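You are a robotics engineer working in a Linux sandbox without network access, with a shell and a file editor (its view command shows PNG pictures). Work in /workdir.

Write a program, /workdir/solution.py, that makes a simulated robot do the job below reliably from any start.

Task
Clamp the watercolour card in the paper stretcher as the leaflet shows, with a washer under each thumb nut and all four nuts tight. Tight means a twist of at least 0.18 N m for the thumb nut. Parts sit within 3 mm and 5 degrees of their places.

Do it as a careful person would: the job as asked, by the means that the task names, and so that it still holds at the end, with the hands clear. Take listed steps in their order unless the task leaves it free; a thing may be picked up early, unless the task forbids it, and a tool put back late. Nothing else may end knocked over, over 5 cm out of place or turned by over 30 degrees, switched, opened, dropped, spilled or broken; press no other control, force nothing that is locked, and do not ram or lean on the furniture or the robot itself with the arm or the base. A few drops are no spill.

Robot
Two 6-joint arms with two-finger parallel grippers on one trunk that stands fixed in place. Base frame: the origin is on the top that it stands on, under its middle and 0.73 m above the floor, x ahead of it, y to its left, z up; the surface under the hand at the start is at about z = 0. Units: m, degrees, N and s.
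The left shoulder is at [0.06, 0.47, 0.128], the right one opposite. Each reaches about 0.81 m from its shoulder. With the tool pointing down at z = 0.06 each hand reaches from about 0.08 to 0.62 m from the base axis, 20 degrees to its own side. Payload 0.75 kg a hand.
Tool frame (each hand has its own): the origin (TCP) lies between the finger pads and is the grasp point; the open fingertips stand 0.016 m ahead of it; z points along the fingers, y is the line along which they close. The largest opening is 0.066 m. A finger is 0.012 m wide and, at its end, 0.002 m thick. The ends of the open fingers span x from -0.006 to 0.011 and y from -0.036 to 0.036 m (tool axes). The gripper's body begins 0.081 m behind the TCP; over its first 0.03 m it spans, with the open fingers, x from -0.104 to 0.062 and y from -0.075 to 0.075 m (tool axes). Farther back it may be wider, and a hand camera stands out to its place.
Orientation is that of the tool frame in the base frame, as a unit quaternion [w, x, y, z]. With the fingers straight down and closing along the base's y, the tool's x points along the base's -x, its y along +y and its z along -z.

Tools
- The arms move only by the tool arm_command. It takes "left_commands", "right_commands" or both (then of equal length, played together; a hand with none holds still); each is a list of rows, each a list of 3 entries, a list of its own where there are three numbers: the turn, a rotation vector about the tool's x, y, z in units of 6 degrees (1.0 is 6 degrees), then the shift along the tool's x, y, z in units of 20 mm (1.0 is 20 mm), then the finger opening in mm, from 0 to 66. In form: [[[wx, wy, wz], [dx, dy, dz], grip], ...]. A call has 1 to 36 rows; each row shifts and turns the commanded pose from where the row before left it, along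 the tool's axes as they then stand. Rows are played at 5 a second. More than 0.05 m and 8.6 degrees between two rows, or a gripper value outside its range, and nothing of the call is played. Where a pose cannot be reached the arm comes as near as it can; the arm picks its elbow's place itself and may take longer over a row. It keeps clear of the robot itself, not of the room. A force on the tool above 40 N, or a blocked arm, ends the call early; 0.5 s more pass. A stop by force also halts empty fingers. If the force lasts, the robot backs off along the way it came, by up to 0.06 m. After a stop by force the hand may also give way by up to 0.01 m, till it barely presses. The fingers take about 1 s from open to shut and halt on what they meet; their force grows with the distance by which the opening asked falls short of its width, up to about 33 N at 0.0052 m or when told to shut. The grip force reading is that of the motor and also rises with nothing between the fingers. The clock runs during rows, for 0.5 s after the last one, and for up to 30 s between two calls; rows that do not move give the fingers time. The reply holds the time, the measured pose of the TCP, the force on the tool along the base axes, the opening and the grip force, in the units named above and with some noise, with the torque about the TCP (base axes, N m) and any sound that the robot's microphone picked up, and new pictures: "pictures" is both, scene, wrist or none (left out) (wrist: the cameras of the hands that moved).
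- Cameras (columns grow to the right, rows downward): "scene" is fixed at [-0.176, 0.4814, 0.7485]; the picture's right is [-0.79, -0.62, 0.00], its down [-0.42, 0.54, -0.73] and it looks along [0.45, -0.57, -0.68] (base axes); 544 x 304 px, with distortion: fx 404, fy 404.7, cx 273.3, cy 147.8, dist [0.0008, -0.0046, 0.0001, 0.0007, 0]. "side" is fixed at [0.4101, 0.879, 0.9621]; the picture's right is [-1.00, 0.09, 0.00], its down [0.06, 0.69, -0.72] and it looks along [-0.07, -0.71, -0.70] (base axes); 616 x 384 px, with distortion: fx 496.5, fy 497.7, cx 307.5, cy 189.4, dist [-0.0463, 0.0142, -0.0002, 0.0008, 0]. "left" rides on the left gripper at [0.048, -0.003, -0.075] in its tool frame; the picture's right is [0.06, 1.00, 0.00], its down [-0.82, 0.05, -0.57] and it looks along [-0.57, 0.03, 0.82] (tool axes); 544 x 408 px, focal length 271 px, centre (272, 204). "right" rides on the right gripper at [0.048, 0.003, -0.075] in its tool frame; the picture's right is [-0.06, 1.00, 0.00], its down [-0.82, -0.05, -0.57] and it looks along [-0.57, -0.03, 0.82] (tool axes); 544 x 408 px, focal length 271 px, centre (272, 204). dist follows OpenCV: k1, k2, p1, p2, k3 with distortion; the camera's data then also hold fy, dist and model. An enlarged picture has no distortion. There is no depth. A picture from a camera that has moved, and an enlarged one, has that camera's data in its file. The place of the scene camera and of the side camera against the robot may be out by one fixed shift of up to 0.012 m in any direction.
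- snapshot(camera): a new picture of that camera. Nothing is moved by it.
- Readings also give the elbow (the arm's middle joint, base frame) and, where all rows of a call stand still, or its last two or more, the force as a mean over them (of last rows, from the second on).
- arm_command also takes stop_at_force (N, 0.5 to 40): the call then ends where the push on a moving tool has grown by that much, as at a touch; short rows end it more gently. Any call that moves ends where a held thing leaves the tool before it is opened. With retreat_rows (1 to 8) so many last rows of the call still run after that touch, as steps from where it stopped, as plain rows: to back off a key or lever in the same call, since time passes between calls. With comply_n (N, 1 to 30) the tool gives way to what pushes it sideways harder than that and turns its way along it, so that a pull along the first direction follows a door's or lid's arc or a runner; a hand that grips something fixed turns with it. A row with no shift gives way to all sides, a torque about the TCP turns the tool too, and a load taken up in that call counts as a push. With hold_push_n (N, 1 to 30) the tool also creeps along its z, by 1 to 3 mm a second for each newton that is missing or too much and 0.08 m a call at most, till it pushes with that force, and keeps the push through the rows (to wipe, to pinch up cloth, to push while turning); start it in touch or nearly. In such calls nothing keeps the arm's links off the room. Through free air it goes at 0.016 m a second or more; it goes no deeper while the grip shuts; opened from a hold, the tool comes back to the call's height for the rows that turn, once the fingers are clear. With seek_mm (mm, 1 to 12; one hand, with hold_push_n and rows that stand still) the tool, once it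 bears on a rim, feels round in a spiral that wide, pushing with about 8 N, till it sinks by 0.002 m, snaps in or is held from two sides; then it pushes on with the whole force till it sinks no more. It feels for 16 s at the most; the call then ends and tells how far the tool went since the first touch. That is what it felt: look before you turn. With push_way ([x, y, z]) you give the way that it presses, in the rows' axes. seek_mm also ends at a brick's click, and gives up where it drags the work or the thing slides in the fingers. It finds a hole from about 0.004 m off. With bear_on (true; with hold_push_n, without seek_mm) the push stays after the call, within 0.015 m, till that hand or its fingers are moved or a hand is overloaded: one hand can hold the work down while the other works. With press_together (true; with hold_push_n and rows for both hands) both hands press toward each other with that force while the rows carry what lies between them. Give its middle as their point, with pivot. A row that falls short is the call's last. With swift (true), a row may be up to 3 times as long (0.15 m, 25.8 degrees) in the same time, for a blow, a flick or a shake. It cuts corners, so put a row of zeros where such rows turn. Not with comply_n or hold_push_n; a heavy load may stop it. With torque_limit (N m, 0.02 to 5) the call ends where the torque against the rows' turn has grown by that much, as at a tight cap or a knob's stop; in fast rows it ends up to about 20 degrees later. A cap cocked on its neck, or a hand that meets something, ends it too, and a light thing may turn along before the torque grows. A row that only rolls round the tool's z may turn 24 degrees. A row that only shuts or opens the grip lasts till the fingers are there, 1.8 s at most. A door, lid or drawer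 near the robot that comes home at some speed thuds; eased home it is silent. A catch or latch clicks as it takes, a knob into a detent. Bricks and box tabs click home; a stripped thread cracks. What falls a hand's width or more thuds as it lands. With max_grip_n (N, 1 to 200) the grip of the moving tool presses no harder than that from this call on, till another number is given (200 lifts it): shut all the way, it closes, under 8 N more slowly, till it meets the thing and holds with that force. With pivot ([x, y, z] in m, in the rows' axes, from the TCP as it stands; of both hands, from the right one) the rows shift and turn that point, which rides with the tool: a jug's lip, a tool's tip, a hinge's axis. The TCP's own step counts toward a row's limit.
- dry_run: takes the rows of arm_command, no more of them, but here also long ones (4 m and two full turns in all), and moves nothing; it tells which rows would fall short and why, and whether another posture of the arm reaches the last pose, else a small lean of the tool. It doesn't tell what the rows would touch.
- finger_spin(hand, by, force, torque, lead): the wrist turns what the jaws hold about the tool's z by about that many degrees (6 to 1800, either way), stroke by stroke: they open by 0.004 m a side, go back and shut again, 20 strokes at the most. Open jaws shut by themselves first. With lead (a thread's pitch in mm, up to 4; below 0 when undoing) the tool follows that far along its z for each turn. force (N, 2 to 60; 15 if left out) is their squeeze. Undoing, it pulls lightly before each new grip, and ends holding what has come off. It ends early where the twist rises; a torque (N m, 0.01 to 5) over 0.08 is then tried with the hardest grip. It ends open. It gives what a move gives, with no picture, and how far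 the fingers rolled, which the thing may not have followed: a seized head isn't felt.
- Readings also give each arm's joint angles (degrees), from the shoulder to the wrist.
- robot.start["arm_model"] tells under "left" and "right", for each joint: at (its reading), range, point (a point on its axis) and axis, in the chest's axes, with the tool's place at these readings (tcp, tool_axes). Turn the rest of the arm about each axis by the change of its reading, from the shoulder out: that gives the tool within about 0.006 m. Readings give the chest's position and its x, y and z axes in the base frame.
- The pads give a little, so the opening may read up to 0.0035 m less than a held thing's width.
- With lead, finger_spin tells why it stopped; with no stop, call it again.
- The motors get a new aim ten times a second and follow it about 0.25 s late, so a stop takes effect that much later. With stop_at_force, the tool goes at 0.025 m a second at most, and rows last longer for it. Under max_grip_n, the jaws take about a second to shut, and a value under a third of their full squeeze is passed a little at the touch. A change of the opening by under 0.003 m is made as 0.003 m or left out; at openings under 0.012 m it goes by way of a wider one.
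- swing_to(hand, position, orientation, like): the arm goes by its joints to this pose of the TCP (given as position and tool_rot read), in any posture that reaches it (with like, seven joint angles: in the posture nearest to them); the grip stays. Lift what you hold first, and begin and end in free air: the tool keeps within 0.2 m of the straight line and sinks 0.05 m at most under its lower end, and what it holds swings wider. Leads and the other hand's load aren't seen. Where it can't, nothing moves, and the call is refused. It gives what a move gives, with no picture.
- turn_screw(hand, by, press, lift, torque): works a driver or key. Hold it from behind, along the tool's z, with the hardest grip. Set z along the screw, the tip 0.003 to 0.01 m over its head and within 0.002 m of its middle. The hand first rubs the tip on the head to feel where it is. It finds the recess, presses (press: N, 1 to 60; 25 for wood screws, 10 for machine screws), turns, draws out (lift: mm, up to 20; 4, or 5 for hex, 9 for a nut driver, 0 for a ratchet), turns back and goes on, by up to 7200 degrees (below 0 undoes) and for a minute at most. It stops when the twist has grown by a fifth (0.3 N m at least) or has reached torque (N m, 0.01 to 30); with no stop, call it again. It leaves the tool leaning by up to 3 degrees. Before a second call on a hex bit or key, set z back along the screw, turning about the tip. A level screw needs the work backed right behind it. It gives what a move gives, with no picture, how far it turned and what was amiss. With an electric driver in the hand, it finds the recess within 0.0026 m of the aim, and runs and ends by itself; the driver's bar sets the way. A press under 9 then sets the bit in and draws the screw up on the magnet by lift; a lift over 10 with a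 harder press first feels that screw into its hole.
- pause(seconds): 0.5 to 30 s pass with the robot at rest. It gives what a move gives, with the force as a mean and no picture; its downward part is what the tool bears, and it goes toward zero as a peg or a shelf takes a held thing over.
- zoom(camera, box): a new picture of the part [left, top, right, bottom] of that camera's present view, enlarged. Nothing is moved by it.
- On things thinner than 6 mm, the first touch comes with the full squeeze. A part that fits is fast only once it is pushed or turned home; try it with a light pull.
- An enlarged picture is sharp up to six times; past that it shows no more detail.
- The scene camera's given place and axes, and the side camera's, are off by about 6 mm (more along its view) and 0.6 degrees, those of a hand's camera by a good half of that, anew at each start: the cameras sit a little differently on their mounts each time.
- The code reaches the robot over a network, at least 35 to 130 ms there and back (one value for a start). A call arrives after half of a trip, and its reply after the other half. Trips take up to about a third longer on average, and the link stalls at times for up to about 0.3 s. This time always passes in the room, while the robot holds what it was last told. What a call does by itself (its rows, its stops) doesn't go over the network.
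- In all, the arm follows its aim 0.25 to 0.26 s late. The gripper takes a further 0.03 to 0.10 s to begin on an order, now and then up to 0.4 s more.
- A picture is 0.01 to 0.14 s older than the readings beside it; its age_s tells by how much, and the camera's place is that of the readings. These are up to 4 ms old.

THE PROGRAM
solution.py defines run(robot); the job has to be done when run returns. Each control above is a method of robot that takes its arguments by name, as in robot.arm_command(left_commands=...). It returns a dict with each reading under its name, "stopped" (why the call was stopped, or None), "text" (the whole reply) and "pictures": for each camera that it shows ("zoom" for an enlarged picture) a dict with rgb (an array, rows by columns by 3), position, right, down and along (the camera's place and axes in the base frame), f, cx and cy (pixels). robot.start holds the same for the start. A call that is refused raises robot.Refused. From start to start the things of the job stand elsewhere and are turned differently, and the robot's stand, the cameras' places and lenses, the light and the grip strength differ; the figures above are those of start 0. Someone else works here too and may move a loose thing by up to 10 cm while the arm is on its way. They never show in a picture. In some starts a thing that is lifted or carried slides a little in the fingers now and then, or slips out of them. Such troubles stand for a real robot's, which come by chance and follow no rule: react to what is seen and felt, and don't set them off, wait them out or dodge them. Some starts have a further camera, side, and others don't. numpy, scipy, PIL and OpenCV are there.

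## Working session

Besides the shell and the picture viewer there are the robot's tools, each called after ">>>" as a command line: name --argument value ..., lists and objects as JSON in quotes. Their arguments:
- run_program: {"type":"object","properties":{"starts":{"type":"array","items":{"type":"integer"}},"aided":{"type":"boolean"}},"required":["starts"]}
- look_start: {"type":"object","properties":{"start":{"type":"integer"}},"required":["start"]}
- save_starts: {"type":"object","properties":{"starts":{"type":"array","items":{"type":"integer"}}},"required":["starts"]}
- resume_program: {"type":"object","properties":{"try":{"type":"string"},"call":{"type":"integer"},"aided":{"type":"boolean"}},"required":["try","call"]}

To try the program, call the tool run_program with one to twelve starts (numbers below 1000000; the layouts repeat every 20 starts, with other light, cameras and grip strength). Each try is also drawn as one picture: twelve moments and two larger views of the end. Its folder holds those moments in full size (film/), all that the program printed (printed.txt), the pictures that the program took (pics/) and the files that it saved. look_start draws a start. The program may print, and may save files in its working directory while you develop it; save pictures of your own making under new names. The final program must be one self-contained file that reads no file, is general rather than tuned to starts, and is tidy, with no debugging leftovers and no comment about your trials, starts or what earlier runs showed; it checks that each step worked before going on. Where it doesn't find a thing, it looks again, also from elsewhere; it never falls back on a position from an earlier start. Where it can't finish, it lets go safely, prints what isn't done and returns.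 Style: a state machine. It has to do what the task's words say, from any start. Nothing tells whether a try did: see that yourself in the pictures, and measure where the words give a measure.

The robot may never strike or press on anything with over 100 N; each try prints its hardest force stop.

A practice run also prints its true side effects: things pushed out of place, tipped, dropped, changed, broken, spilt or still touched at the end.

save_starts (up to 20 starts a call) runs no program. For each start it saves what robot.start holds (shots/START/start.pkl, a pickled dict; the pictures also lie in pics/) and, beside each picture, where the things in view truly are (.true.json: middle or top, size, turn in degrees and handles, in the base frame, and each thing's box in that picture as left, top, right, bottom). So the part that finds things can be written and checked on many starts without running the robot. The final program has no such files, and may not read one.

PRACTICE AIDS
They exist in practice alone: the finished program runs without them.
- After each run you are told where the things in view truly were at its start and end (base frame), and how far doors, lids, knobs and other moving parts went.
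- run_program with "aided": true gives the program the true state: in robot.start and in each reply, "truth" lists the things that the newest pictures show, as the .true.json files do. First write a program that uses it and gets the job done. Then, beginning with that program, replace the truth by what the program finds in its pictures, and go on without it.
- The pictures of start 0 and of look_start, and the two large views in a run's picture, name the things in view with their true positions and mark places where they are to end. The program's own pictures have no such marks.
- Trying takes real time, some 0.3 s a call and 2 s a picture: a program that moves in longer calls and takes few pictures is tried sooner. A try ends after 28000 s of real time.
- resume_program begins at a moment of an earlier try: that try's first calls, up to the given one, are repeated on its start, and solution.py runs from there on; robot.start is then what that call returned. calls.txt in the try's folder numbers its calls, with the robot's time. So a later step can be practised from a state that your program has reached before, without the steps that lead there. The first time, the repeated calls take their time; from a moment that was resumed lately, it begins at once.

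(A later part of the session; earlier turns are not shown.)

```bash
cd /workdir && cat dev/src/30_vision.py dev/src/40_kinematics.py
```

```text
# ---------------------------------------------------------------- pictures

def ramp(value, low, high):
    return np.clip((value - low) / (high - low), 0, 1)


def white_gains(rgb):
    """Channel gains that make the bright, nearly neutral pixels of a picture grey."""
    pixels = rgb[::3, ::3].reshape(-1, 3).astype(float) + 2
    tint = np.log(pixels[:, ::2] / pixels[:, 1:2])
    pale = (np.abs(tint).max(1) < 0.2) & (pixels[:, 1] > 130) & (pixels.max(1) < 245)
    if pale.sum() < 300:
        return None
    red, blue = np.exp(-np.median(tint[pale], 0))
    return np.array([red, 1.0, blue])


class View:
    """A picture with its camera's pose, and a likelihood map for each colour of the kit."""

    def __init__(self, picture, gains, camera=None):
        rgb = np.asarray(picture["rgb"])
        self.focal = np.array([picture["f"], picture.get("fy", picture["f"])], float)
        self.centre = np.array([picture["cx"], picture["cy"]], float) - 0.5
        if picture.get("dist") is not None:
            lens = np.array([[self.focal[0], 0, self.centre[0]], [0, self.focal[1], self.centre[1]], [0, 0, 1]])
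            rgb = cv2.undistort(rgb, lens, np.asarray(picture["dist"], float))
        self.camera = picture_pose(picture) if camera is None else camera
        self.glare = ramp(rgb.max(2).astype(np.float32), 235, 250)
        self.image = cv2.GaussianBlur(rgb.astype(np.float32), (0, 0), 0.6) * gains.astype(np.float32)
        self.height, self.width = rgb.shape[:2]
        self.blind = np.zeros((self.height, self.width), np.uint8)
        self.maps = {}

    def likely(self, colour):
        if colour not in self.maps:
            self.maps[colour] = self.colour_map(colour).astype(np.float32)
        return self.maps[colour]

    def colour_map(self, colour):
        soft = cv2.GaussianBlur(self.image, (0, 0), 0.7) + 5
        level = soft.max(2)
        red, blue = np.log(soft[..., 0] / soft[..., 1]), np.log(soft[..., 2] / soft[..., 1])
        if colour == "green":
            return ramp(-red - blue, 0.17, 0.33) * ramp(-red, 0.1, 0.25)
        if colour == "red":
            return ramp(red + 0.4 * blue, 0.25, 0.42)
        if colour == "wood":
            return ramp(red - blue, 0.14, 0.3) * ramp(red + 0.4 * blue, 0.42, 0.25)
        if colour == "brass":
            return ramp(-blue, 0.35, 0.7) * ramp(red, 0.65, 0.5)
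        if colour == "board":
            return ramp(blue - red, 0.04, 0.11) * ramp(-red - blue, 0.33, 0.17)
        if colour == "white":
            return ramp(np.abs(red - blue), 0.25, 0.15) * ramp(blue - red, 0.13, 0.07) * ramp(level, 60, 100)
        if colour == "dark":
            return ramp(np.log(level) + 2.5 * np.minimum(np.hypot(red, blue), 0.25), 5.6, 3.0)
        if colour == "black":
            return ramp(level, 90, 55)
        return np.ones_like(level)

    def sides(self, colour, lines):
        """Along lines of pixels: how likely the colour is just before and just after each of them."""
        inside = self.sample(self.likely(colour), lines)
        before, after = (inside[:, :-6] + inside[:, 1:-5]) / 2, (inside[:, 5:-1] + inside[:, 6:]) / 2
        if colour == "dark":
            return ramp(before, 0.15, 0.3), ramp(before - after, 0.06, 0.01)
        if colour == "brass":
            return np.maximum(before, self.sample(self.glare, lines[:, :-6])), after
        return before, after

    def project(self, points):
        local = apply(inverse(self.camera), points)
        return self.centre + self.focal * local[..., :2] / np.maximum(local[..., 2:], 1e-3)

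    def ray(self, pixels):
        flat = (np.asarray(pixels, float) - self.centre) / self.focal
        return np.concatenate([flat, np.ones_like(flat[..., :1])], -1) @ self.camera[:3, :3].T

    def on_plane(self, pixels, height):
        rays = self.ray(pixels)
        return self.camera[:3, 3] + rays * (height - self.camera[2, 3]) / np.minimum(rays[..., 2:], -1e-3)

    def shows(self, pixels, margin=3):
        inside = ((pixels >= margin) & (pixels <= (self.width - 1 - margin, self.height - 1 - margin))).all(-1)
        spots = np.where(inside[..., None], np.round(pixels), 0).astype(int)
        return inside & (self.blind[spots[..., 1], spots[..., 0]] == 0)

    def sample(self, plane, pixels):
        pixels = np.clip(pixels, -1e4, 1e4).astype(np.float32)
        return cv2.remap(plane, pixels[..., 0], pixels[..., 1], cv2.INTER_LINEAR,
                         borderMode=cv2.BORDER_REPLICATE)


def picture_pose(picture):
    axes = np.array([picture["right"], picture["down"], picture["along"]], float).T
    return pose(picture["position"], Rotation.from_matrix(axes).as_matrix())


class Trace:
    """The edges that a view offers near the outline of a shape: a few candidates for each point."""

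    CANDIDATES = 3

    def __init__(self, view, shape, place, reach, others=()):
        self.view = view
        eye = view.camera[:3, 3]
        points, along, inward, crease, weights = shape.edges(apply(inverse(place), eye))
        world = apply(place, points)
        pixels = view.project(world)
        keep = view.shows(pixels) & (apply(inverse(view.camera), world)[:, 2] > 0.01)
        for other, other_place in others:
            back = inverse(other_place)
            keep &= ~other.hides(apply(back, eye), apply(back, world))
        self.points, self.weights = points[keep], weights[keep]
        if not keep.any():
            return
        pixels, crease = pixels[keep], crease[keep]
        tangent = view.project(apply(place, self.points + 1e-4 * along[keep])) - pixels
        tangent /= np.linalg.norm(tangent, axis=1)[:, None] + 1e-12
        normal = tangent[:, ::-1] * (1, -1)
        into = view.project(apply(place, self.points + 1e-4 * inward[keep])) - pixels
        normal *= np.where((into * normal).sum(1) > 0, -1, 1)[:, None]
        steps = np.arange(-reach - 3, reach + 4)
        lines = pixels[:, None] + steps[None, :, None] * normal[:, None]
        profile = sum(view.sample(view.image, lines + side * tangent[:, None]) for side in (-1, 0, 1)) / 3
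        before, after = view.sides(shape.colour, lines)
        contrast = (np.linalg.norm(profile[:, 4:-2] - profile[:, 2:-4], axis=2)
                    / (np.linalg.norm(profile[:, 3:-3], axis=2) + 40))
        light = profile ** GAMMA
        slope = np.linalg.norm(light[:, 4:-2] - light[:, 2:-4], axis=2)
        score = np.sqrt(np.minimum(contrast, 0.3) / 0.3) * ramp(contrast, 0.015, 0.04) * before
        score *= np.where(crease[:, None], 0.6 + 0.4 * after, 1 - 0.85 * after)
        score *= view.shows(lines[:, 3:-3], 1)
        peak = (slope[:, 1:-1] >= slope[:, :-2]) & (slope[:, 1:-1] > slope[:, 2:])
        score = score[:, 1:-1] * peak
        best = np.argsort(-score, 1)[:, :self.CANDIDATES]
        left, middle, right = (np.take_along_axis(slope, best + k, 1) for k in range(3))
        fine = np.clip(0.5 * (left - right) / np.minimum(left - 2 * middle + right, -1e-6), -0.5, 0.5)
        self.normal = normal
        self.scores = np.take_along_axis(score, best, 1)
        self.targets = (pixels * normal).sum(1)[:, None] + best + 1 - reach + fine

    def match(self, place, width):
        """For each point: the miss in pixels, how much it counts, and its change with the pose."""
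        view = self.view
        world = apply(place, self.points)
        local = apply(inverse(view.camera), world)
        depth = np.maximum(local[:, 2], 1e-3)
        pixels = view.centre + view.focal * local[:, :2] / depth[:, None]
        misses = self.targets - (pixels * self.normal).sum(1)[:, None]
        trust = self.scores * np.exp(-0.5 * (misses / width) ** 2)
        best = trust.argmax(1)[:, None]
        scaled = self.normal * view.focal / depth[:, None]
        pull = np.c_[scaled, -(scaled * local[:, :2]).sum(1) / depth] @ view.camera[:3, :3].T
        slopes = np.c_[np.cross(world - place[:3, 3], pull), pull]
        return (np.take_along_axis(misses, best, 1)[:, 0],
                np.take_along_axis(trust, best, 1)[:, 0] * self.weights, slopes)


class Fit:
    """The pose of a shape that brings its edges onto those of some views, given a guess and its spread."""

    POINTS_ALIKE = 8.0

    def __init__(self, views, shape, guess, covariance, reaches=(10, 5, 3), others=()):
        self.place, self.support, self.count = guess, 0.0, 0
        self.information = np.zeros((6, 6))
        prior = np.linalg.inv(covariance)
        for reach in reaches:
            traces = [Trace(view, shape, self.place, reach, others) for view in views]
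            traces = [trace for trace in traces if len(trace.points)]
            self.count = sum(len(trace.points) for trace in traces)
            if self.count < 6:
                self.support = 0.0
                break
            for width in np.array([0.6, 0.45, 0.3, 0.25]) * reach:
                misses, trust, slopes = self.match(traces, width)
                weights = trust / (self.POINTS_ALIKE * (0.4 * max(width, 0.8)) ** 2)
                self.information = slopes.T @ (slopes * weights[:, None])
                pull = slopes.T @ (weights * misses) + prior @ difference(guess, self.place)
                self.place = moved(self.place, np.linalg.solve(self.information + prior, pull))
            weights = np.concatenate([trace.weights for trace in traces])
            self.support = float(np.minimum(2 * self.match(traces, 0.9)[1], weights).sum() / weights.sum())
        self.covariance = np.linalg.inv(self.information + prior)

    def match(self, traces, width):
        return [np.concatenate(part) for part in zip(*(trace.match(self.place, width) for trace in traces))]


def overlap(view, shape, place, others=()):
    """How well the shape's silhouette and its colour cover each other near its outline, from 0 to 1."""
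    pixels = view.project(apply(place, shape.points))
    margin = 0.004 * view.focal[0] / np.linalg.norm(place[:3, 3] - view.camera[:3, 3]) + 2
    low = np.maximum(pixels.min(0) - margin, 0)
    high = np.minimum(pixels.max(0) + margin, (view.width, view.height))
    if (high - low).min() < 4:
        return 0.0
    step = max(1.0, np.sqrt(np.prod(high - low) / 4000))
    grid = np.stack(np.meshgrid(*(np.arange(a, b, step) for a, b in zip(low, high))), -1)
    eye = view.camera[:3, 3]
    far = eye + 2 * view.ray(grid.reshape(-1, 2))

    def covered(solid, at):
        return solid.hides(apply(inverse(at), eye), apply(inverse(at), far)).reshape(grid.shape[:2])

    inside = covered(shape, place)
    counted = (cv2.distanceTransform(np.uint8(~inside), cv2.DIST_L2, 3) <= margin / step + 0.5) & view.shows(grid)
    if shape.colour == "brass":
        counted &= view.sample(view.glare, grid) < 0.5
    for other, other_place in others:
        if np.linalg.norm(other_place[:3, 3] - eye) < np.linalg.norm(place[:3, 3] - eye) + 0.1:
            counted &= ~covered(other, other_place) | (other_place[2, 3] < place[2, 3])
    colour = view.sample(view.likely(shape.colour), grid)
    return float(np.minimum(inside, colour)[counted].sum() / (np.maximum(inside, colour)[counted].sum() + 1))


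def slide_onto(view, shape, place, reach):
    """The pose shifted across the line of sight to where the shape's outline meets its colour best."""
    points, _, inward, crease, _ = shape.edges(apply(inverse(place), view.camera[:3, 3]))
    pixels = view.project(apply(place, points))
    keep = ~crease & (np.abs(pixels - view.centre) < view.centre + reach).all(1)
    if keep.sum() < 6:
        return place
    pixels = pixels[keep]
    into = view.project(apply(place, points[keep] + 1e-4 * inward[keep])) - pixels
    into *= 4 / (np.linalg.norm(into, axis=1)[:, None] + 1e-12)
    plane = cv2.GaussianBlur(view.likely(shape.colour), (0, 0), 2.5)
    grid = np.arange(-reach, reach + 1, 3)
    shifts = np.stack(np.meshgrid(grid, grid), -1).reshape(-1, 2)
    spots = pixels[None] + shifts[:, None]
    gain = (view.sample(plane, spots + into) - view.sample(plane, spots - into)) * view.shows(spots)
    best = shifts[(gain.sum(1) - 0.002 * len(pixels) * np.linalg.norm(shifts, axis=1) / 3).argmax()]
    depth = np.median(apply(inverse(view.camera), apply(place, points[keep]))[:, 2])
    return shifted(place, view.camera[:3, :2] @ (best * depth / view.focal))


# ---------------------------------------------------------------- kinematics and calibration

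class Chain:
    """Closed-form kinematics of a waist, two links and a spherical wrist, without any errors."""

    def __init__(self, model, chest):
        points = np.array(model["point"], float)
        self.shoulder = points[1] + chest
        self.upper = np.linalg.norm(points[3] - points[1])
        self.fore = np.linalg.norm(points[5] - points[3])
        self.hand = np.linalg.norm(model["tcp"] - points[5])
        self.side = np.sign(self.shoulder[1])
        waist = sorted([-self.side * WAIST_INWARD, self.side * WAIST_OUTWARD])
        self.limits = np.radians([waist, (-60, 79), (10, 150), (-130, 130), (14, 124), (-172, 172)])

    def frames(self, joints):
        """The axes of the upper arm, the forearm, the wrist and the tool."""
        upper = turn(joints[0] * UP) @ turn(joints[1] * LEFT)
        fore = upper @ turn(joints[2] * LEFT)
        wrist = fore @ turn(joints[3] * UP) @ turn(joints[4] * LEFT)
        return upper, fore, wrist, wrist @ turn(joints[5] * UP)

    def forward(self, joints):
        upper, fore, _, tool = self.frames(joints)
        return pose(self.shoulder + self.upper * upper[:, 2] + self.fore * fore[:, 2] + self.hand * tool[:, 2], tool)

    def solve(self, tool):
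        """The joints for a pose with the elbow up; past the arm's reach they are those of a straight arm."""
        wrist = tool[:3, 3] - self.hand * tool[:3, 2] - self.shoulder
        waist = np.arctan2(wrist[1], wrist[0])
        bend = np.arccos(min(1, (wrist @ wrist - self.upper ** 2 - self.fore ** 2) / (2 * self.upper * self.fore)))
        lift = (np.arctan2(np.hypot(wrist[0], wrist[1]), wrist[2])
                - np.arctan2(self.fore * np.sin(bend), self.upper + self.fore * np.cos(bend)))
        rest = (turn(waist * UP) @ turn((lift + bend) * LEFT)).T @ tool[:3, :3]
        return np.array([waist, lift, bend, np.arctan2(rest[1, 2], rest[0, 2]),
                         np.arccos(np.clip(rest[2, 2], -1, 1)), np.arctan2(rest[2, 1], -rest[2, 0])])

    def room(self, joints):
        """How many degrees the joints stay from their nearest limit."""
        return np.degrees(np.minimum(joints - self.limits[:, 0], self.limits[:, 1] - joints).min())

    def levers(self, joints):
        """The lever of the hand's weight about each joint."""
        upper, fore, wrist, _ = self.frames(joints)
        hand = 0.5 * self.hand * np.array([-wrist[1, 2], wrist[0, 2], 0])
        elbow = hand @ upper[:, 1] + self.fore * np.sin(joints[1] + joints[2])
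        return np.array([0, elbow + self.upper * np.sin(joints[1]), elbow, hand @ fore[:, 2], hand @ wrist[:, 1], 0])


class Calibration:
    """Where hand and camera truly are, learned from sightings of the stretcher's base and of the fingers.

    The unknowns are the joints' offsets, their sag, the arm's mounting and the camera's mounting.
    """

    SIGMA = np.r_[np.radians([1.5, 1, 1, 3, 2, 3]), np.radians([0.01, 0.3, 0.3, 2, 2, 0.01]),
                  np.radians([0.4, 0.4, 3]), 0.02, 0.02, 0.004, np.radians([0.5] * 3), [0.004] * 3]

    def __init__(self, chain, lens):
        self.chain, self.lens = chain, lens
        self.errors = np.zeros(len(self.SIGMA))
        self.covariance = np.diag(self.SIGMA ** 2)

    def mounting(self, errors):
        return moved(pose(self.chain.shoulder), errors[12:18]) @ pose(-self.chain.shoulder)

    def eye(self, errors=None):
        """The camera's pose in the tool's frame."""
        return moved(self.lens, (self.errors if errors is None else errors)[18:])

    def tool(self, joints, errors=None):
        errors = self.errors if errors is None else errors
        bent = joints + errors[:6] + errors[6:12] * self.chain.levers(joints)
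        return self.mounting(errors) @ self.chain.forward(bent)

    def joints(self, tool):
        bent = self.chain.solve(inverse(self.mounting(self.errors)) @ tool) - self.errors[:6]
        return bent - self.errors[6:12] * self.chain.levers(bent)

    def expected(self, joints, place, errors):
        """A thing's pose before the camera; with no joints, its place is given in the tool's frame."""
        holder = np.eye(4) if joints is None else self.tool(joints, errors)
        return inverse(holder @ self.eye(errors)) @ place

    def slopes(self, joints, place):
        here = self.expected(joints, place, self.errors)
        return np.array([difference(self.expected(joints, place, self.errors + step), here) / 1e-6
                         for step in 1e-6 * np.eye(len(self.errors))]).T

    def doubt(self, joints, place):
        """The covariance with which a thing in a known place shows, in that place's outer axes."""
        back = np.kron(np.eye(2), place[:3, :3] @ self.expected(joints, place, self.errors)[:3, :3].T)
        slopes = back @ self.slopes(joints, place)
        return slopes @ self.covariance @ slopes.T

    def sighting(self, joints, place, camera, fit):
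        """The fit of a thing whose place is known, as seen from the camera, with its weight."""
        into = np.kron(np.eye(2), camera[:3, :3].T)
        noise = into @ np.linalg.inv(fit.information + np.eye(6)) @ into.T + spread(0.05, 0.0002)
        return joints, place, inverse(camera) @ fit.place, np.linalg.inv(noise)

    def learn(self, sightings):
        """Solves for the errors. Sightings that disagree count less; the newest is believed at first."""
        slopes = [self.slopes(joints, place) for joints, place, _, _ in sightings]
        for believed in (len(sightings) - 1, None, None, None):
            normal, pull = np.diag(self.SIGMA ** -2), -self.errors / self.SIGMA ** 2
            for index, (slope, (joints, place, seen, weight)) in enumerate(zip(slopes, sightings)):
                miss = difference(seen, self.expected(joints, place, self.errors))
                weighted = slope.T @ weight / (1 if index == believed else 1 + miss @ weight @ miss / 12)
                normal, pull = normal + weighted @ slope, pull + weighted @ miss
            self.covariance = np.linalg.inv(normal)
            self.errors = self.errors + self.covariance @ pull

    def miss(self, sighting):
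        """How far a sighting is from what is expected, in standard deviations."""
        joints, place, seen, weight = sighting
        miss = difference(seen, self.expected(joints, place, self.errors))
        return np.sqrt(miss @ weight @ miss / 6)
```

```bash
cd /workdir && cat dev/src/50_arm.py dev/src/55_room.py dev/src/58_parts.py
```

```text
# ---------------------------------------------------------------- an arm

class Trouble(Exception):
    """A step did not go as planned."""


class Arm:
    """One arm with its fingers and its camera. All poses here are true ones, after calibration.

    The joints are soft and have friction, so each is commanded ahead of where it should stand:
    by its droop under gravity, and by half its dead band in the way it is going.
    """

    BAND = np.radians([0.27, 0.6, 0.42, 0.1, 0.17, 0.3])
    DROOP = np.radians([0, -2.4, -2.1, 0, 0, 0])
    STRIDE = np.radians([3.5, 3.5, 4, 6, 6, 7])

    def __init__(self, robot, name):
        self.robot, self.name = robot, name
        start = robot.start
        picture = start["pictures"][name]
        self.chain = Chain(start["arm_model"][name], start["chest position"])
        self.calibration = Calibration(self.chain, inverse(self.reading(start)) @ picture_pose(picture))
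        self.gains = white_gains(picture["rgb"])
        self.opening = WIDE_OPEN
        self.command, self.anchored = None, False
        self.bias, self.way = np.zeros(6), np.zeros(6)
        self.sightings = []
        self.part = self.grip = None
        self.note(start)
        self.frame = self.view()

    def reading(self, reply):
        w, x, y, z = reply[self.name + "_tool_rot"]
        return pose(reply[self.name + "_position"], Rotation.from_quat([x, y, z, w]).as_matrix())

    def note(self, reply):
        """Takes in a reply; the camera's pose is finer than the other readings."""
        self.reply = reply
        self.picture = (reply.get("pictures") or {}).get(self.name)
        read = self.reading(reply)
        if self.picture is not None:
            read = picture_pose(self.picture) @ inverse(self.calibration.lens)
        self.joints = self.chain.solve(read)
        self.gap = reply[self.name + "_finger_gap"]
        self.force = np.array(reply[self.name + "_force"], float)
        self.torque = np.array(reply[self.name + "_ft_torque"], float)

    @property
    def tool(self):
        return self.calibration.tool(self.joints)

    def solve(self, tool, room=0.0):
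        """The joints for a pose, or None where it is out of reach."""
        joints = self.calibration.joints(tool)
        return joints if self.chain.room(joints) >= room else None

    def effort(self, joints):
        """How far it is to these joints, in degrees of the slowest one."""
        return np.degrees(np.abs((joints - self.joints) * self.STRIDE[0] / self.STRIDE).max())

    def droop(self, joints):
        return self.DROOP * self.chain.levers(joints) + self.bias

    def anchor(self):
        """Gives the arm an absolute command where it stands, so that rows can count from it."""
        self.command, self.way = self.joints + self.droop(self.joints), np.zeros(6)
        self.anchored = True
        aim = self.chain.forward(self.command)
        x, y, z, w = Rotation.from_matrix(aim[:3, :3]).as_quat().tolist()
        self.note(self.robot.swing_to(hand=self.name, position=aim[:3, 3].tolist(), orientation=[w, x, y, z],
                                      like=list(self.reply[self.name + "_joint angles"])))

    def row(self, start, end):
        step = inverse(start) @ end
        return [(np.degrees(rotvec(step[:3, :3])) / 6).tolist(), (step[:3, 3] / 0.02).tolist(), 1000 * self.opening]

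    def play(self, commands, rest=1, look=False, **options):
        """Sends joint commands as rows. Returns why the arm stopped early, or None."""
        aims = [self.chain.forward(self.command)]
        for command in commands:
            aims += between(aims[-1], self.chain.forward(command), 0.045, 8.3)
        aims += aims[-1:] * rest
        rows = [self.row(*pair) for pair in zip(aims, aims[1:])]
        for first in range(0, len(rows), 36):
            pictures = {"pictures": "wrist"} if look and first + 36 >= len(rows) else {}
            self.note(self.robot.arm_command(**{self.name + "_commands": rows[first:first + 36]},
                                             **pictures, **options))
            cause = self.reply["stopped"] or ("out of reach" if "out of reach" in self.reply["text"] else None)
            if cause:
                self.command, self.way = self.joints + self.droop(self.joints), np.zeros(6)
                self.anchored = False
                return cause
        self.command = commands[-1] if len(commands) else self.command
        return None

    def telling(self, change):
        """The part of a change of the joints that moves the tool; a nearly straight elbow hardly does."""
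        here = self.chain.forward(self.joints)
        slopes = np.array([difference(self.chain.forward(self.joints + step), here) / 1e-6
                           for step in 1e-6 * np.eye(6)]) * (0.1, 0.1, 0.1, 1, 1, 1)
        normal = slopes @ slopes.T
        return np.linalg.solve(normal + 0.02 ** 2 * np.eye(6), normal @ change)

    def follow(self, path, free=True, **options):
        """Takes the joints along a path; in free air, the miss at its end corrects the droop."""
        commands, last = [], self.joints
        for joints in path:
            self.way = np.where(np.abs(joints - last) > np.radians(0.04), np.sign(joints - last), self.way)
            last = joints
            commands.append(joints + self.droop(joints) + self.BAND * self.way)
        cause = self.play(commands, **options)
        if free and not cause:
            self.bias += 0.5 * self.telling(last - self.joints)
        return cause

    def steps(self, start, end):
        count = int(np.abs((end - start) / self.STRIDE).max()) + 1
        return [start + (end - start) * share for share in np.linspace(0, 1, count + 1)[1:]]

    def glide(self, target, stride=0.015, **options):
        """Moves the tool along a straight line."""
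        path = [self.solve(tool, -1.0) for tool in between(self.tool, target, stride, 5)]
        if any(joints is None for joints in path):
            raise Trouble(f"the {self.name} arm cannot reach that far")
        return self.follow(path, **options)

    def miss(self, target, marks):
        """How far the worst of some points of the tool is from its place: sideways, and in height."""
        off = apply(target, marks) - apply(self.tool, marks)
        return np.hypot(off[:, 0], off[:, 1]).max(), np.abs(off[:, 2]).max()

    def settle(self, target, marks, sideways=0.0007, height=0.002, tries=6):
        """Nudges the tool until those points of it are in their places."""
        goal = self.solve(target, -1.0)
        if goal is None:
            raise Trouble(f"the {self.name} arm cannot reach that far")
        for attempt in range(tries):
            if np.all(np.divide(self.miss(target, marks), (sideways, height)) < 1 + 0.12 * attempt):
                return
            self.follow([self.joints + self.telling(goal - self.joints)], look=True)

    def set_fingers(self, opening, **options):
        """Opens or shuts the fingers where the hand stands."""
        self.opening = opening
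        return self.play([], rest=2, **options)

    def shot(self):
        """The newest picture with the joints and the opening that go with it."""
        if self.picture is None:
            self.play([], look=True)
        return self.picture, self.joints, self.gap

    def view(self, shot=None):
        """A picture with the camera's true pose and the fingers masked out."""
        picture, joints, gap = shot or self.shot()
        tool = self.calibration.tool(joints)
        view = View(picture, self.gains, tool @ self.calibration.eye())
        for side in (-1, 1):
            near, far, back, inner = finger_edges(gap - 0.002, side)
            near, outward = near + (0.001, 0, 0.0007), side * 0.3 * LEFT
            corners = [near, near + side * 0.002 * LEFT, near + 0.028 * back, near + 0.028 * back + outward,
                       far + 0.075 * inner + outward, far + 0.075 * inner, far]
            cv2.fillPoly(view.blind, [view.project(apply(tool, corners)).astype(np.int32)], 1)
        return view

    def sees(self, tool, points):
        """Which points the camera would show past the open fingers with the tool in this pose."""
        local = apply(inverse(tool @ self.calibration.eye()), points)
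        return self.frame.shows(self.frame.project(apply(self.frame.camera, local)), 8)

    def aimed(self, axes, point, row, distance):
        """The tool's pose with these axes whose camera has the point on a row of its picture."""
        eye = self.calibration.eye()
        ray = eye[:3, :3] @ unit([0, row, 1])
        return pose(point - axes @ (eye[:3, 3] + distance * ray), axes)


# ---------------------------------------------------------------- what stands in the way

def solid(place, half, radius=0.0):
    """A box whose upright edges are rounded off by a radius, which adds to its size."""
    return inverse(place), np.array(half, float), radius


def clearance(solids, points, pads=0.0):
    """The least distance from the points to the solids; below zero where they overlap."""
    back, half, radius = (np.array(part) for part in zip(*solids))
    local = np.abs(points @ back[:, :3, :3].transpose(0, 2, 1) + back[:, None, :3, 3]) - half[:, None]
    flat = np.hypot(*np.maximum(local[..., :2], 0).T).T + np.minimum(local[..., :2].max(2), 0) - radius[:, None]
    outside = np.hypot(np.maximum(flat, 0), np.maximum(local[..., 2], 0))
    return (outside + np.minimum(np.maximum(flat, local[..., 2]), 0) - pads).min()


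def surroundings(base):
    """Table, board and base, and the zones past the board's edges that the hands keep out of."""
    floor = base @ pose(-BASE_TOP * UP)
    solids = [solid(floor @ pose(-0.1 * UP), (2, 2, 0.1)),
              solid(floor, (*BOARD_HALF, BOARD_TOP)),
              solid(floor, (*BASE_HALF, BASE_TOP)),
              solid(floor @ pose((BOARD_HALF[0] + 0.02, 0, 0), about(LEFT, 35)) @ pose(0.1 * AHEAD), (0.1, 2, 0.4)),
              solid(floor @ pose(-(BOARD_HALF[1] + 0.27) * LEFT), (2, 0.1, 1)),
              solid(floor @ pose((BOARD_HALF[1] + 0.35) * LEFT), (BOARD_HALF[0], 0.3, 0.095))]
    solids += [solid(base @ pose(stud), (0, 0, STUD_HEIGHT), STUD_RADIUS) for stud in STUDS]
    return solids


# ---------------------------------------------------------------- the parts

class Kind:
    """A sort of part: its looks, its bulk, the ways it may lie and the places where it belongs."""

    def __init__(self, name, shape, half, radius, stances, seats, distance):
        self.name, self.shape, self.stances, self.seats, self.distance = name, shape, stances, seats, distance
        self.half, self.radius = np.array(half, float), radius
        self.size = self.half + (radius, radius, 0)
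        if radius:
            rim = [about(UP, angle)[:, 0] * radius for angle in range(0, 360, 30)]
        else:
            rim = [(x, y, 0) for x in np.linspace(-half[0], half[0], 25) for y in (-half[1], half[1])]
            rim += [(x, y, 0) for x in (-half[0], half[0]) for y in np.arange(-half[1], half[1], 0.01)]
        self.cloud = np.array([np.add(point, z * UP) for point in rim for z in (-half[2], half[2])])

    def solid(self, place):
        return solid(place, self.half, self.radius)


def tipped(tilts):
    """Axes that lean by each of the tilts, in so many directions."""
    return [about(UP, 360 * step / count) @ about(AHEAD, tilt) for tilt, count in tilts for step in range(count)]


BAR_STANCES = [about(LEFT, pitch) @ about(AHEAD, roll)
               for rolls, pitches in (((0, 180), (0, 11, -11)), ((33, -33, 147, -147, 90, -90), (0,)))
               for pitch in pitches for roll in rolls]
FRAME_MIDDLE = CARD_THICK + BAR_THICK / 2
FRAME_TOP = CARD_THICK + BAR_THICK

CARD = Kind("card", slab_shape(CARD_HALF, CARD_THICK / 2, -CARD_THICK / 2, "white", 0.005),
            (*CARD_HALF, CARD_THICK / 2), 0, [np.eye(3)], [pose(CARD_THICK / 2 * UP)], 0.26)
LONG_BAR = Kind("long bar", bar_shape(LONG_SPAN, "green", -1),
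                ((LONG_SPAN + BAR_WIDTH) / 2, BAR_WIDTH / 2, BAR_THICK / 2), 0, BAR_STANCES,
                [pose((side * SHORT_SPAN / 2, 0, FRAME_MIDDLE), about(UP, 90)) for side in (1, -1)], 0.2)
SHORT_BAR = Kind("short bar", bar_shape(SHORT_SPAN, "red", 1),
                 ((SHORT_SPAN + BAR_WIDTH) / 2, BAR_WIDTH / 2, BAR_THICK / 2), 0, BAR_STANCES,
                 [pose((0, side * LONG_SPAN / 2, FRAME_MIDDLE)) for side in (1, -1)], 0.18)
WASHER = Kind("washer", washer_shape(), (0, 0, WASHER_THICK / 2), WASHER_RADIUS, tipped([(0, 1), (25, 4)]),
              [pose(stud + (FRAME_TOP + WASHER_THICK / 2) * UP) for stud in STUDS], 0.135)
NUT = Kind("thumb nut", nut_shape(), (0, 0, NUT_HEIGHT / 2), NUT_RADIUS,
           tipped([(0, 1), (180, 1), (35, 8), (90, 12), (145, 6)]),
           [pose(stud + (FRAME_TOP + WASHER_THICK + NUT_HEIGHT / 2) * UP) for stud in STUDS], 0.14)
KINDS = (CARD, LONG_BAR, SHORT_BAR, WASHER, NUT)


class Part:
    """One part: where it was last seen, and how far along it is."""

    def __init__(self, kind, place):
        self.kind, self.place = kind, place
        self.covariance = spread(5, 0.004)
        self.seat = None
        self.tight = False
```

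```bash
cd /workdir && cat dev/src/60_finding.py dev/src/70_cell.py dev/src/72_eyes.py
```

```text
# ---------------------------------------------------------------- finding things

class Plan:
    """The work top from above at some height, pieced together from views."""

    CELL = 0.003

    def __init__(self, views, height, middle=(0.35, -0.07), reach=(0.35, 0.68)):
        self.views = views
        axes = [np.arange(at - far, at + far, self.CELL) for at, far in zip(middle, reach)]
        self.points = np.stack([*np.meshgrid(*axes, indexing="ij"), np.full((len(axes[0]), len(axes[1])), height)], -1)
        self.pixels = [view.project(self.points) for view in views]
        self.weights = []
        for view, pixels in zip(views, self.pixels):
            sight = view.camera[:3, 3] - self.points
            self.weights.append(view.shows(pixels) * (sight[..., 2] / np.linalg.norm(sight, axis=2)) ** 3)

    def layers(self, colour):
        return [view.sample(view.likely(colour), pixels) for view, pixels in zip(self.views, self.pixels)]

    def blend(self, layers):
        votes = sum(layer * weight for layer, weight in zip(layers, self.weights))
        return (votes / (sum(self.weights) + 0.02)).astype(np.float32)

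    def share(self, colour):
        """From -1 to 1: whether each cell has this colour; 0 where no view shows it."""
        return self.blend([2 * layer - 1 for layer in self.layers(colour)])

    def stencil(self, half, radius, yaw, border):
        """Weights for the mean over a turned and rounded rectangle, less that over a border round it."""
        reach = int((np.hypot(*half) + radius + 1.5 * border) / self.CELL) + 1
        cells = self.CELL * np.stack(np.mgrid[-reach:reach + 1, -reach:reach + 1], -1)
        past = np.abs(cells @ about(UP, yaw)[:2, :2]) - half
        away = np.linalg.norm(np.maximum(past, 0), axis=2) + np.minimum(past.max(2), 0) - radius
        inside = ramp(away, self.CELL / 2, -self.CELL / 2)
        around = ramp(away, border + self.CELL / 2, border - self.CELL / 2) - inside
        return (inside / inside.sum() - 0.5 * around / around.sum()).astype(np.float32)

    def rate(self, share, half, radius, border):
        """For each cell, how well the outline fits there at the best yaw (1 at most), and that yaw."""
        yaws = np.arange(-90, 90, 180 if radius else 3)
        ratings = np.array([cv2.filter2D(share, -1, self.stencil(np.array(half), radius, yaw, border),
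                                         borderType=cv2.BORDER_CONSTANT) for yaw in yaws])
        return ratings.max(0) / 1.5, yaws[ratings.argmax(0)]

    def dark_spots(self):
        """For each cell, by how much a washer there would be darker than all that lies round it."""
        layers = []
        for layer in self.layers("dark"):
            layer = cv2.GaussianBlur(layer, (0, 0), 0.5)
            steps = [np.roll(layer, np.round(2 * way[:2]).astype(int), (0, 1))
                     - np.roll(layer, np.round(4.7 * way[:2]).astype(int), (0, 1))
                     for way in (about(UP, angle)[:, 0] for angle in range(0, 360, 45))]
            layers.append(np.clip(np.sort(steps, 0)[1:3].mean(0) / 0.15, -0.3, 1))
        return self.blend(layers)


def find_base(views):
    """A wooden rectangle with the board's colour round it, or None."""
    plan = Plan(views, BASE_TOP)
    ratings, yaws = plan.rate((plan.share("wood") - plan.share("board")) / 2, BASE_HALF, 0, 0.03)
    cell = np.unravel_index(ratings.argmax(), ratings.shape)
    if ratings[cell] < 0.3:
        return None
    place = pose(plan.points[cell], about(UP, yaws[cell]))
    shape, doubt = base_shape(), spread([0.01, 0.01, 4], [0.015, 0.015, 0.0001])
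    fits = [Fit([view], shape, place @ pose(axes=about(UP, yaw)), doubt, (12, 8, 5, 3))
            for view in views for yaw in (-5, 0, 5)]
    fit = max(fits, key=lambda fit: (fit.support - 0.4) * fit.count)
    if fit.support < 0.6:
        return place
    return pose(np.r_[fit.place[:2, 3], place[2, 3]], about(UP, heading(fit.place[:3, 0])))


def telling_views(kind, views, place, count=3):
    """Those few views that show a part best, and from the most different sides."""
    worth, sights = [], []
    for view in views:
        sight = place[:3, 3] - view.camera[:3, 3]
        shown = view.shows(view.project(apply(place, kind.cloud))).mean()
        worth.append(shown ** 2 * (sight @ view.camera[:3, 2] > 0) * np.sqrt(abs(unit(sight)[2])) / (sight @ sight))
        sights.append(sight)
    chosen = []
    while len(chosen) < count and max(worth) > 0.5:
        chosen.append(int(np.argmax(worth)))
        worth = [value * ramp(angle_between(sight, sights[chosen[-1]]), 0, 30) for value, sight in zip(worth, sights)]
    return [views[index] for index in chosen]


def rated_fit(kind, views, guess, covariance, reaches, others=()):
    """A fit with a rating from 0 to 1 for how well it explains the views."""
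    fit = Fit(views, kind.shape, guess, covariance, reaches, others)
    fit.rating = fit.support
    if kind is not WASHER and views:
        fit.rating = (fit.support + np.mean([overlap(view, kind.shape, fit.place, others) for view in views])) / 2
    return fit


def identify(kind, views, rough, others=()):
    """Tries the ways in which a part may lie about a rough place, and returns the best fit."""
    views = telling_views(kind, views, rough)
    doubt = spread({NUT: 15, CARD: (1, 1, 5)}.get(kind, 6), [0.006, 0.006, 0.008])
    reaches = (12, 7, 4) if kind.radius else (18, 10, 5)
    fits = []
    for stance in kind.stances:
        fits.append(rated_fit(kind, views, rough @ pose(axes=stance), doubt, reaches, others))
        if len(fits) == 2 and max(fit.rating for fit in fits) > 0.9:
            break
    best = sorted(fits, key=lambda fit: -fit.rating)[:3]
    return max((rated_fit(kind, views, fit.place, doubt, (5, 3, 3), others) for fit in best), key=lambda fit: fit.rating)


def search(kind, views, allowed, others=(), **window):
    """Fits of the things that look like this kind of part, the likeliest first."""
    plan = Plan(views, 0.04 if kind is CARD else 0.02, **window)
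    if kind is WASHER:
        ratings, yaws = plan.dark_spots(), np.zeros(plan.points.shape[:2])
    else:
        ratings, yaws = plan.rate(plan.share(kind.shape.colour), kind.half[:2], 0.85 * kind.radius,
                                  0.02 if kind is CARD else 0.009)
    ratings = ratings * allowed(plan.points)
    for _ in range(3 * len(kind.seats)):
        cell = np.unravel_index(ratings.argmax(), ratings.shape)
        if ratings[cell] < (0.12 if kind is NUT else 0.3):
            return
        rough = pose(plan.points[cell], about(UP, yaws[cell]))
        yield identify(kind, views, rough, others)
        ratings[(np.abs(apply(inverse(rough), plan.points)[..., :2]) < kind.size[:2] + 0.008).all(2)] = 0


# ---------------------------------------------------------------- both arms at the work top

def leaning(yaw, pitch=0.0, roll=0.0):
    """Axes of a tool that points down, turned by yaw, then tipped toward its camera and to its side."""
    return about(UP, yaw) @ DOWNWARD @ about(LEFT, pitch) @ about(AHEAD, roll)


class Cell:
    """The two arms and what is known about the things before them."""

    def __init__(self, robot):
        self.robot = robot
        self.left, self.right = self.arms = Arm(robot, "left"), Arm(robot, "right")
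        self.base = None
        self.base_shape = base_shape()
        self.fixed = []
        self.parts = []

    def lying(self, without=None):
        return [part for part in self.parts if part is not without and all(part is not arm.part for arm in self.arms)]

    def solids(self, without=None):
        return self.fixed + [part.kind.solid(part.place) for part in self.lying(without)]

    def screens(self, without=None):
        """The shapes that may hide a part from a camera."""
        return [(self.base_shape, self.base)] + [(part.kind.shape, part.place) for part in self.lying(without)]

    def room_for(self, arm, tool, solids=None):
        """How far a hand in this pose, and what it holds, stay from everything else."""
        points, pads = hand_cloud(round(max(arm.opening, arm.gap), 3))
        if arm.part:
            load = apply(arm.grip, arm.part.kind.cloud)
            points, pads = np.r_[points, load], np.r_[pads, np.zeros(len(load))]
        return clearance(solids or self.solids(), apply(tool, points), pads)

    def route(self, arm, goal):
        """A path of joints to the goal that climbs over whatever lies between."""
        solids = self.solids()
        ends = [arm.tool, arm.calibration.tool(goal)]
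        rooms = [self.room_for(arm, end, solids) - 0.002 for end in ends]

        def clear(joints):
            tool = arm.calibration.tool(joints)
            away = [np.linalg.norm(difference(tool, end) * (0.1, 0.1, 0.1, 1, 1, 1)) for end in ends]
            return self.room_for(arm, tool, solids) >= min(0.03, *(np.add(rooms, 0.3 * np.array(away))))

        for degrees in (0, 3, 6, 10, 15, 22, 30):
            lift = np.radians([0, -degrees, 0, 0, degrees, 0])
            stops = [np.clip(joints + lift, *arm.chain.limits.T) for joints in (arm.joints, goal)] if degrees else []
            stops = [arm.joints, *stops, goal]
            path = [joints for pair in zip(stops, stops[1:]) for joints in arm.steps(*pair)]
            if all(clear((before + after) / 2) and clear(after) for before, after in zip([arm.joints] + path, path)):
                return path
        raise Trouble(f"there is no free way for the {arm.name} arm")

    def travel(self, arm, goal, **options):
        """Takes an arm to the given joints, once the other one is out of its way."""
        for other in self.arms:
            if other is not arm and not other.part:
                self.park(other)
        self.go(arm, goal, **options)

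    def go(self, arm, goal, **options):
        if not arm.anchored:
            arm.anchor()
        arm.bias = np.zeros(6)
        if arm.follow(self.route(arm, goal), **options):
            raise Trouble(f"the {arm.name} arm was stopped on its way")

    def park(self, arm):
        goal = arm.chain.solve(pose(np.r_[arm.chain.shoulder[:2] + (0.24, 0), 0.24], leaning(0)))
        if np.abs(goal - arm.joints).max() > 0.1:
            self.go(arm, goal, rest=0)

    def viewpoints(self, arm, point, distance, pitches=(-35, -15, 5, 25, 45)):
        """Joints, tool poses and lines of sight with which the hand's camera looks at a point."""
        for yaw, pitch in product(range(-180, 180, 20), pitches):
            tool = arm.aimed(leaning(yaw, pitch), point, -0.4, distance)
            joints = arm.solve(tool, 3)
            if joints is not None:
                yield joints, tool, point - apply(tool, arm.calibration.eye()[:3, 3])

    def viewpoint(self, arm, points, distance, unlike=(), screens=()):
        """The joints for a clear view of some points, from another side than the given sights; or None."""
        middle, options = points.mean(0), []
        for joints, tool, sight in self.viewpoints(arm, middle, distance):
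            cost = (100 * (1 - arm.sees(tool, points).mean()) + 0.4 * abs(angle_between(sight, -UP) - 25)
                    + 0.1 * arm.effort(joints) + sum(max(0, 50 - angle_between(sight, other)) for other in unlike))
            options.append((cost, joints, tool, middle - sight))
        best = (np.inf, None)
        for cost, joints, tool, eye in sorted(options, key=lambda option: option[0]):
            if cost < best[0] and self.room_for(arm, tool) > 0.015:
                hidden = [shape.hides(apply(inverse(at), eye), apply(inverse(at), points)) for shape, at in screens]
                best = min(best, (cost + 100 * np.any(hidden, 0).mean(), joints), key=lambda option: option[0])
        return best[1]

    def sight_base(self, arm, shot):
        """The base in a hand's picture as a sighting, or None."""
        view, calibration = arm.view(shot), arm.calibration
        doubt = calibration.doubt(shot[1], self.base) + spread(0.3, 0.001)

        def rating(fit):
            return fit.support * overlap(view, self.base_shape, fit.place) ** 2 * (fit.count > 60)

        fit = Fit([view], self.base_shape, self.base, 4 * doubt, (5, 3, 3))
        for step in np.random.default_rng(0).multivariate_normal(np.zeros(6), doubt + spread(1, 0.003), 10):
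            if rating(fit) > 0.8:
                break
            guess = slide_onto(view, self.base_shape, moved(self.base, step), 54)
            other = Fit([view], self.base_shape, guess, 4 * doubt + spread(2, 0.006), (24, 16, 10, 5, 3, 3))
            fit = max(fit, other, key=rating)
        return calibration.sighting(shot[1], self.base, view.camera, fit) if rating(fit) > 0.7 else None

    def sight_fingers(self, arm, shot):
        view = View(shot[0], arm.gains, arm.calibration.eye())
        fit = Fit([view], fingers_shape(shot[2]), np.eye(4), spread(1, 0.004), (16, 8, 4, 3))
        return arm.calibration.sighting(None, np.eye(4), view.camera, fit) if fit.support > 0.6 else None

    def calibration_postures(self, arm, count):
        """Postures that look at the base and differ as much as they can, a plain one first."""
        postures = []
        for yaw, pitch, roll, distance in product(range(0, 360, 20), (-25, -5, 15), (-20, 0, 20), (0.24, 0.31)):
            tool = arm.aimed(leaning(yaw, pitch, roll), self.base[:3, 3], -0.3, distance)
            joints = arm.solve(tool, 5)
            if joints is not None and self.room_for(arm, tool) > 0.045:
                postures.append(joints)
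        chosen = [self.viewpoint(arm, apply(self.base, self.base_shape.points), 0.36)]
        while len(chosen) < count:
            apart = np.linalg.norm((np.array(postures)[:, None] - chosen) * (3, 2, 2, 1.5, 1.5, 0.7), axis=2)
            chosen.append(postures[apart.min(1).argmax()])
        return chosen[:1] + sorted(chosen[1:], key=lambda joints: joints[5])

    def calibrate(self, arm):
        """Looks at the base from many postures. Returns the shots, or None if they do not agree."""
        shots, sightings = [], []
        for joints in self.calibration_postures(arm, 10):
            self.travel(arm, joints, look=True, rest=2)
            shots.append(arm.shot())
            sightings += filter(None, [self.sight_base(arm, shots[-1])])
            arm.calibration.learn(sightings)
        for _ in range(2):
            bases = list(filter(None, (self.sight_base(arm, shot) for shot in shots)))
            fingers = list(filter(None, (self.sight_fingers(arm, shot) for shot in shots[::3])))
            arm.sightings = bases + fingers
            arm.calibration.learn(arm.sightings)
        agreed = sum(arm.calibration.miss(sighting) < 3 for sighting in bases)
        return shots if agreed >= 7 and fingers else None


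# ---------------------------------------------------------------- keeping track of the parts

class Lookout:
    """Finds the parts with the hands' cameras and keeps the cell's list of them true."""

    def __init__(self, cell):
        self.cell = cell
        self.lookalikes = []

    def allowed(self, kind, without=None):
        """A test for the places where a part of this kind may yet turn up."""
        cell = self.cell
        taken = [(inverse(part.place), part.kind.size[:2] + 0.009 * (kind is WASHER))
                 for part in cell.lying(without) if part.kind is not CARD or kind is CARD]
        taken += [(inverse(place), other.size[:2]) for other, place in self.lookalikes if other is kind]

        def test(points):
            x, y, _ = np.moveaxis(apply(inverse(cell.base), points), -1, 0)
            free = (x > -0.29) & (x < BOARD_HALF[0] + 0.03) & (y > -0.58) & (y < np.where(x < -0.17, 0.5, 0.42))
            for arm in cell.arms:
                free &= np.linalg.norm(points[..., :2] - arm.chain.shoulder[:2], axis=-1) > 0.1
            for back, size in taken:
                free &= (np.abs(apply(back, points)[..., :2]) > size).any(-1)
            return free
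        return test

    def missing(self, kind):
        return len(kind.seats) - sum(part.kind is kind for part in self.cell.parts)

    def gather(self, views):
        """Adds to the list what the views show of the parts that are missing from it."""
        for kind in (CARD, LONG_BAR, SHORT_BAR, NUT, WASHER):
            if self.missing(kind) > 0:
                for fit in search(kind, views, self.allowed(kind), self.cell.screens()):
                    say('   gather',kind.name,fit.place[:3,3]*1000,'%.2f'%fit.rating)
                    if fit.rating > 0.6 and self.allowed(kind)(fit.place[:3, 3]):
                        self.cell.parts.append(Part(kind, fit.place))
                    if not self.missing(kind):
                        break

    def survey(self, views=()):
        """Looks over the whole work top, and once more from elsewhere if a part is still missing."""
        cell, views = self.cell, list(views)
        spots = apply(cell.base, [(x, y, -0.02) for x in np.arange(-0.28, 0.19, 0.02) for y in np.arange(-0.57, 0.5, 0.02)])
        spots = spots[self.allowed(CARD)(spots) | (np.abs(apply(inverse(cell.base), spots)[:, 1]) < 0.4)]

        def cover(shown, eye):
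            sight = eye - spots
            return shown * (sight[:, 2] / np.linalg.norm(sight, axis=1)) ** 3

        covered = sum(cover(view.shows(view.project(spots)), view.camera[:3, 3]) for view in views)
        for wanted in (0.6, 1.8):
            for arm in sorted(cell.arms, key=lambda arm: abs(arm.tool[1, 3])):
                mine = spots[:, 1] * arm.chain.side > -0.02
                options = [(joints, cover(arm.sees(tool, spots), point - sight))
                           for point in spots[mine][::53] for joints, tool, sight in cell.viewpoints(arm, point, 0.35, (0, 20))
                           if cell.room_for(arm, tool, cell.fixed) > 0.06]
                for _ in range(6):
                    gains = [np.minimum(gain, np.maximum(wanted - covered, 0))[mine].sum() for _, gain in options]
                    best = np.argmax([gain * (1 - arm.effort(joints) / 400) for gain, (joints, _) in zip(gains, options)])
                    if gains[best] < 4:
                        break
                    joints, gain = options.pop(best)
                    arm.opening = WIDE_OPEN
                    cell.travel(arm, joints, look=True)
                    views.append(arm.view())
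                    covered = covered + gain
            self.gather(views)
            if not any(self.missing(kind) for kind in KINDS):
                return

    def close_views(self, arm, kind, place, without, count=2, unlike=()):
        cell, views, sights = self.cell, [], list(unlike)
        points = apply(place, kind.cloud)
        for _ in range(count):
            for distance in kind.distance * np.array([1, 1.3, 1.7]):
                joints = cell.viewpoint(arm, points, distance, sights, cell.screens(without))
                if joints is not None:
                    arm.opening = WIDE_OPEN
                    cell.travel(arm, joints, look=True)
                    views.append(arm.view())
                    sights.append(place[:3, 3] - views[-1].camera[:3, 3])
                    break
        return views

    def inspect(self, arm, part):
        """Takes a close look at a part from two sides; follows it if it has been moved."""
        cell, kind = self.cell, part.kind
        for _ in range(3):
            views = self.close_views(arm, kind, part.place, part)
            if not views:
                break
            rough = pose(part.place[:3, 3], about(UP, heading(part.place[:3, 0])))
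            fit = identify(kind, views, rough, cell.screens(part))
            alone = [rated_fit(kind, [view], fit.place, spread(0.5, 0.0007), (3,), cell.screens(part)).rating for view in views]
            say('   inspect',kind.name,fit.place[:3,3]*1000,'tilt %.0f'%angle_between(fit.place[:3,2],UP),'%.2f'%fit.rating,np.array(alone))
            if fit.rating > 0.68 and alone[-1] > 0.55:
                part.place, part.covariance = fit.place, fit.covariance
                return
            window = {"middle": part.place[:2, 3], "reach": [0.13 + kind.size.max()] * 2}
            fit = next((fit for fit in search(kind, views[-1:], self.allowed(kind, part), cell.screens(part), **window)
                        if fit.rating > 0.6), None)
            if fit is None:
                break
            part.place = fit.place
        cell.parts.remove(part)
        if kind is WASHER:
            self.lookalikes = self.lookalikes[-5:] + [(kind, part.place)]
        raise Trouble(f"a {kind.name} is not where it was seen")
```

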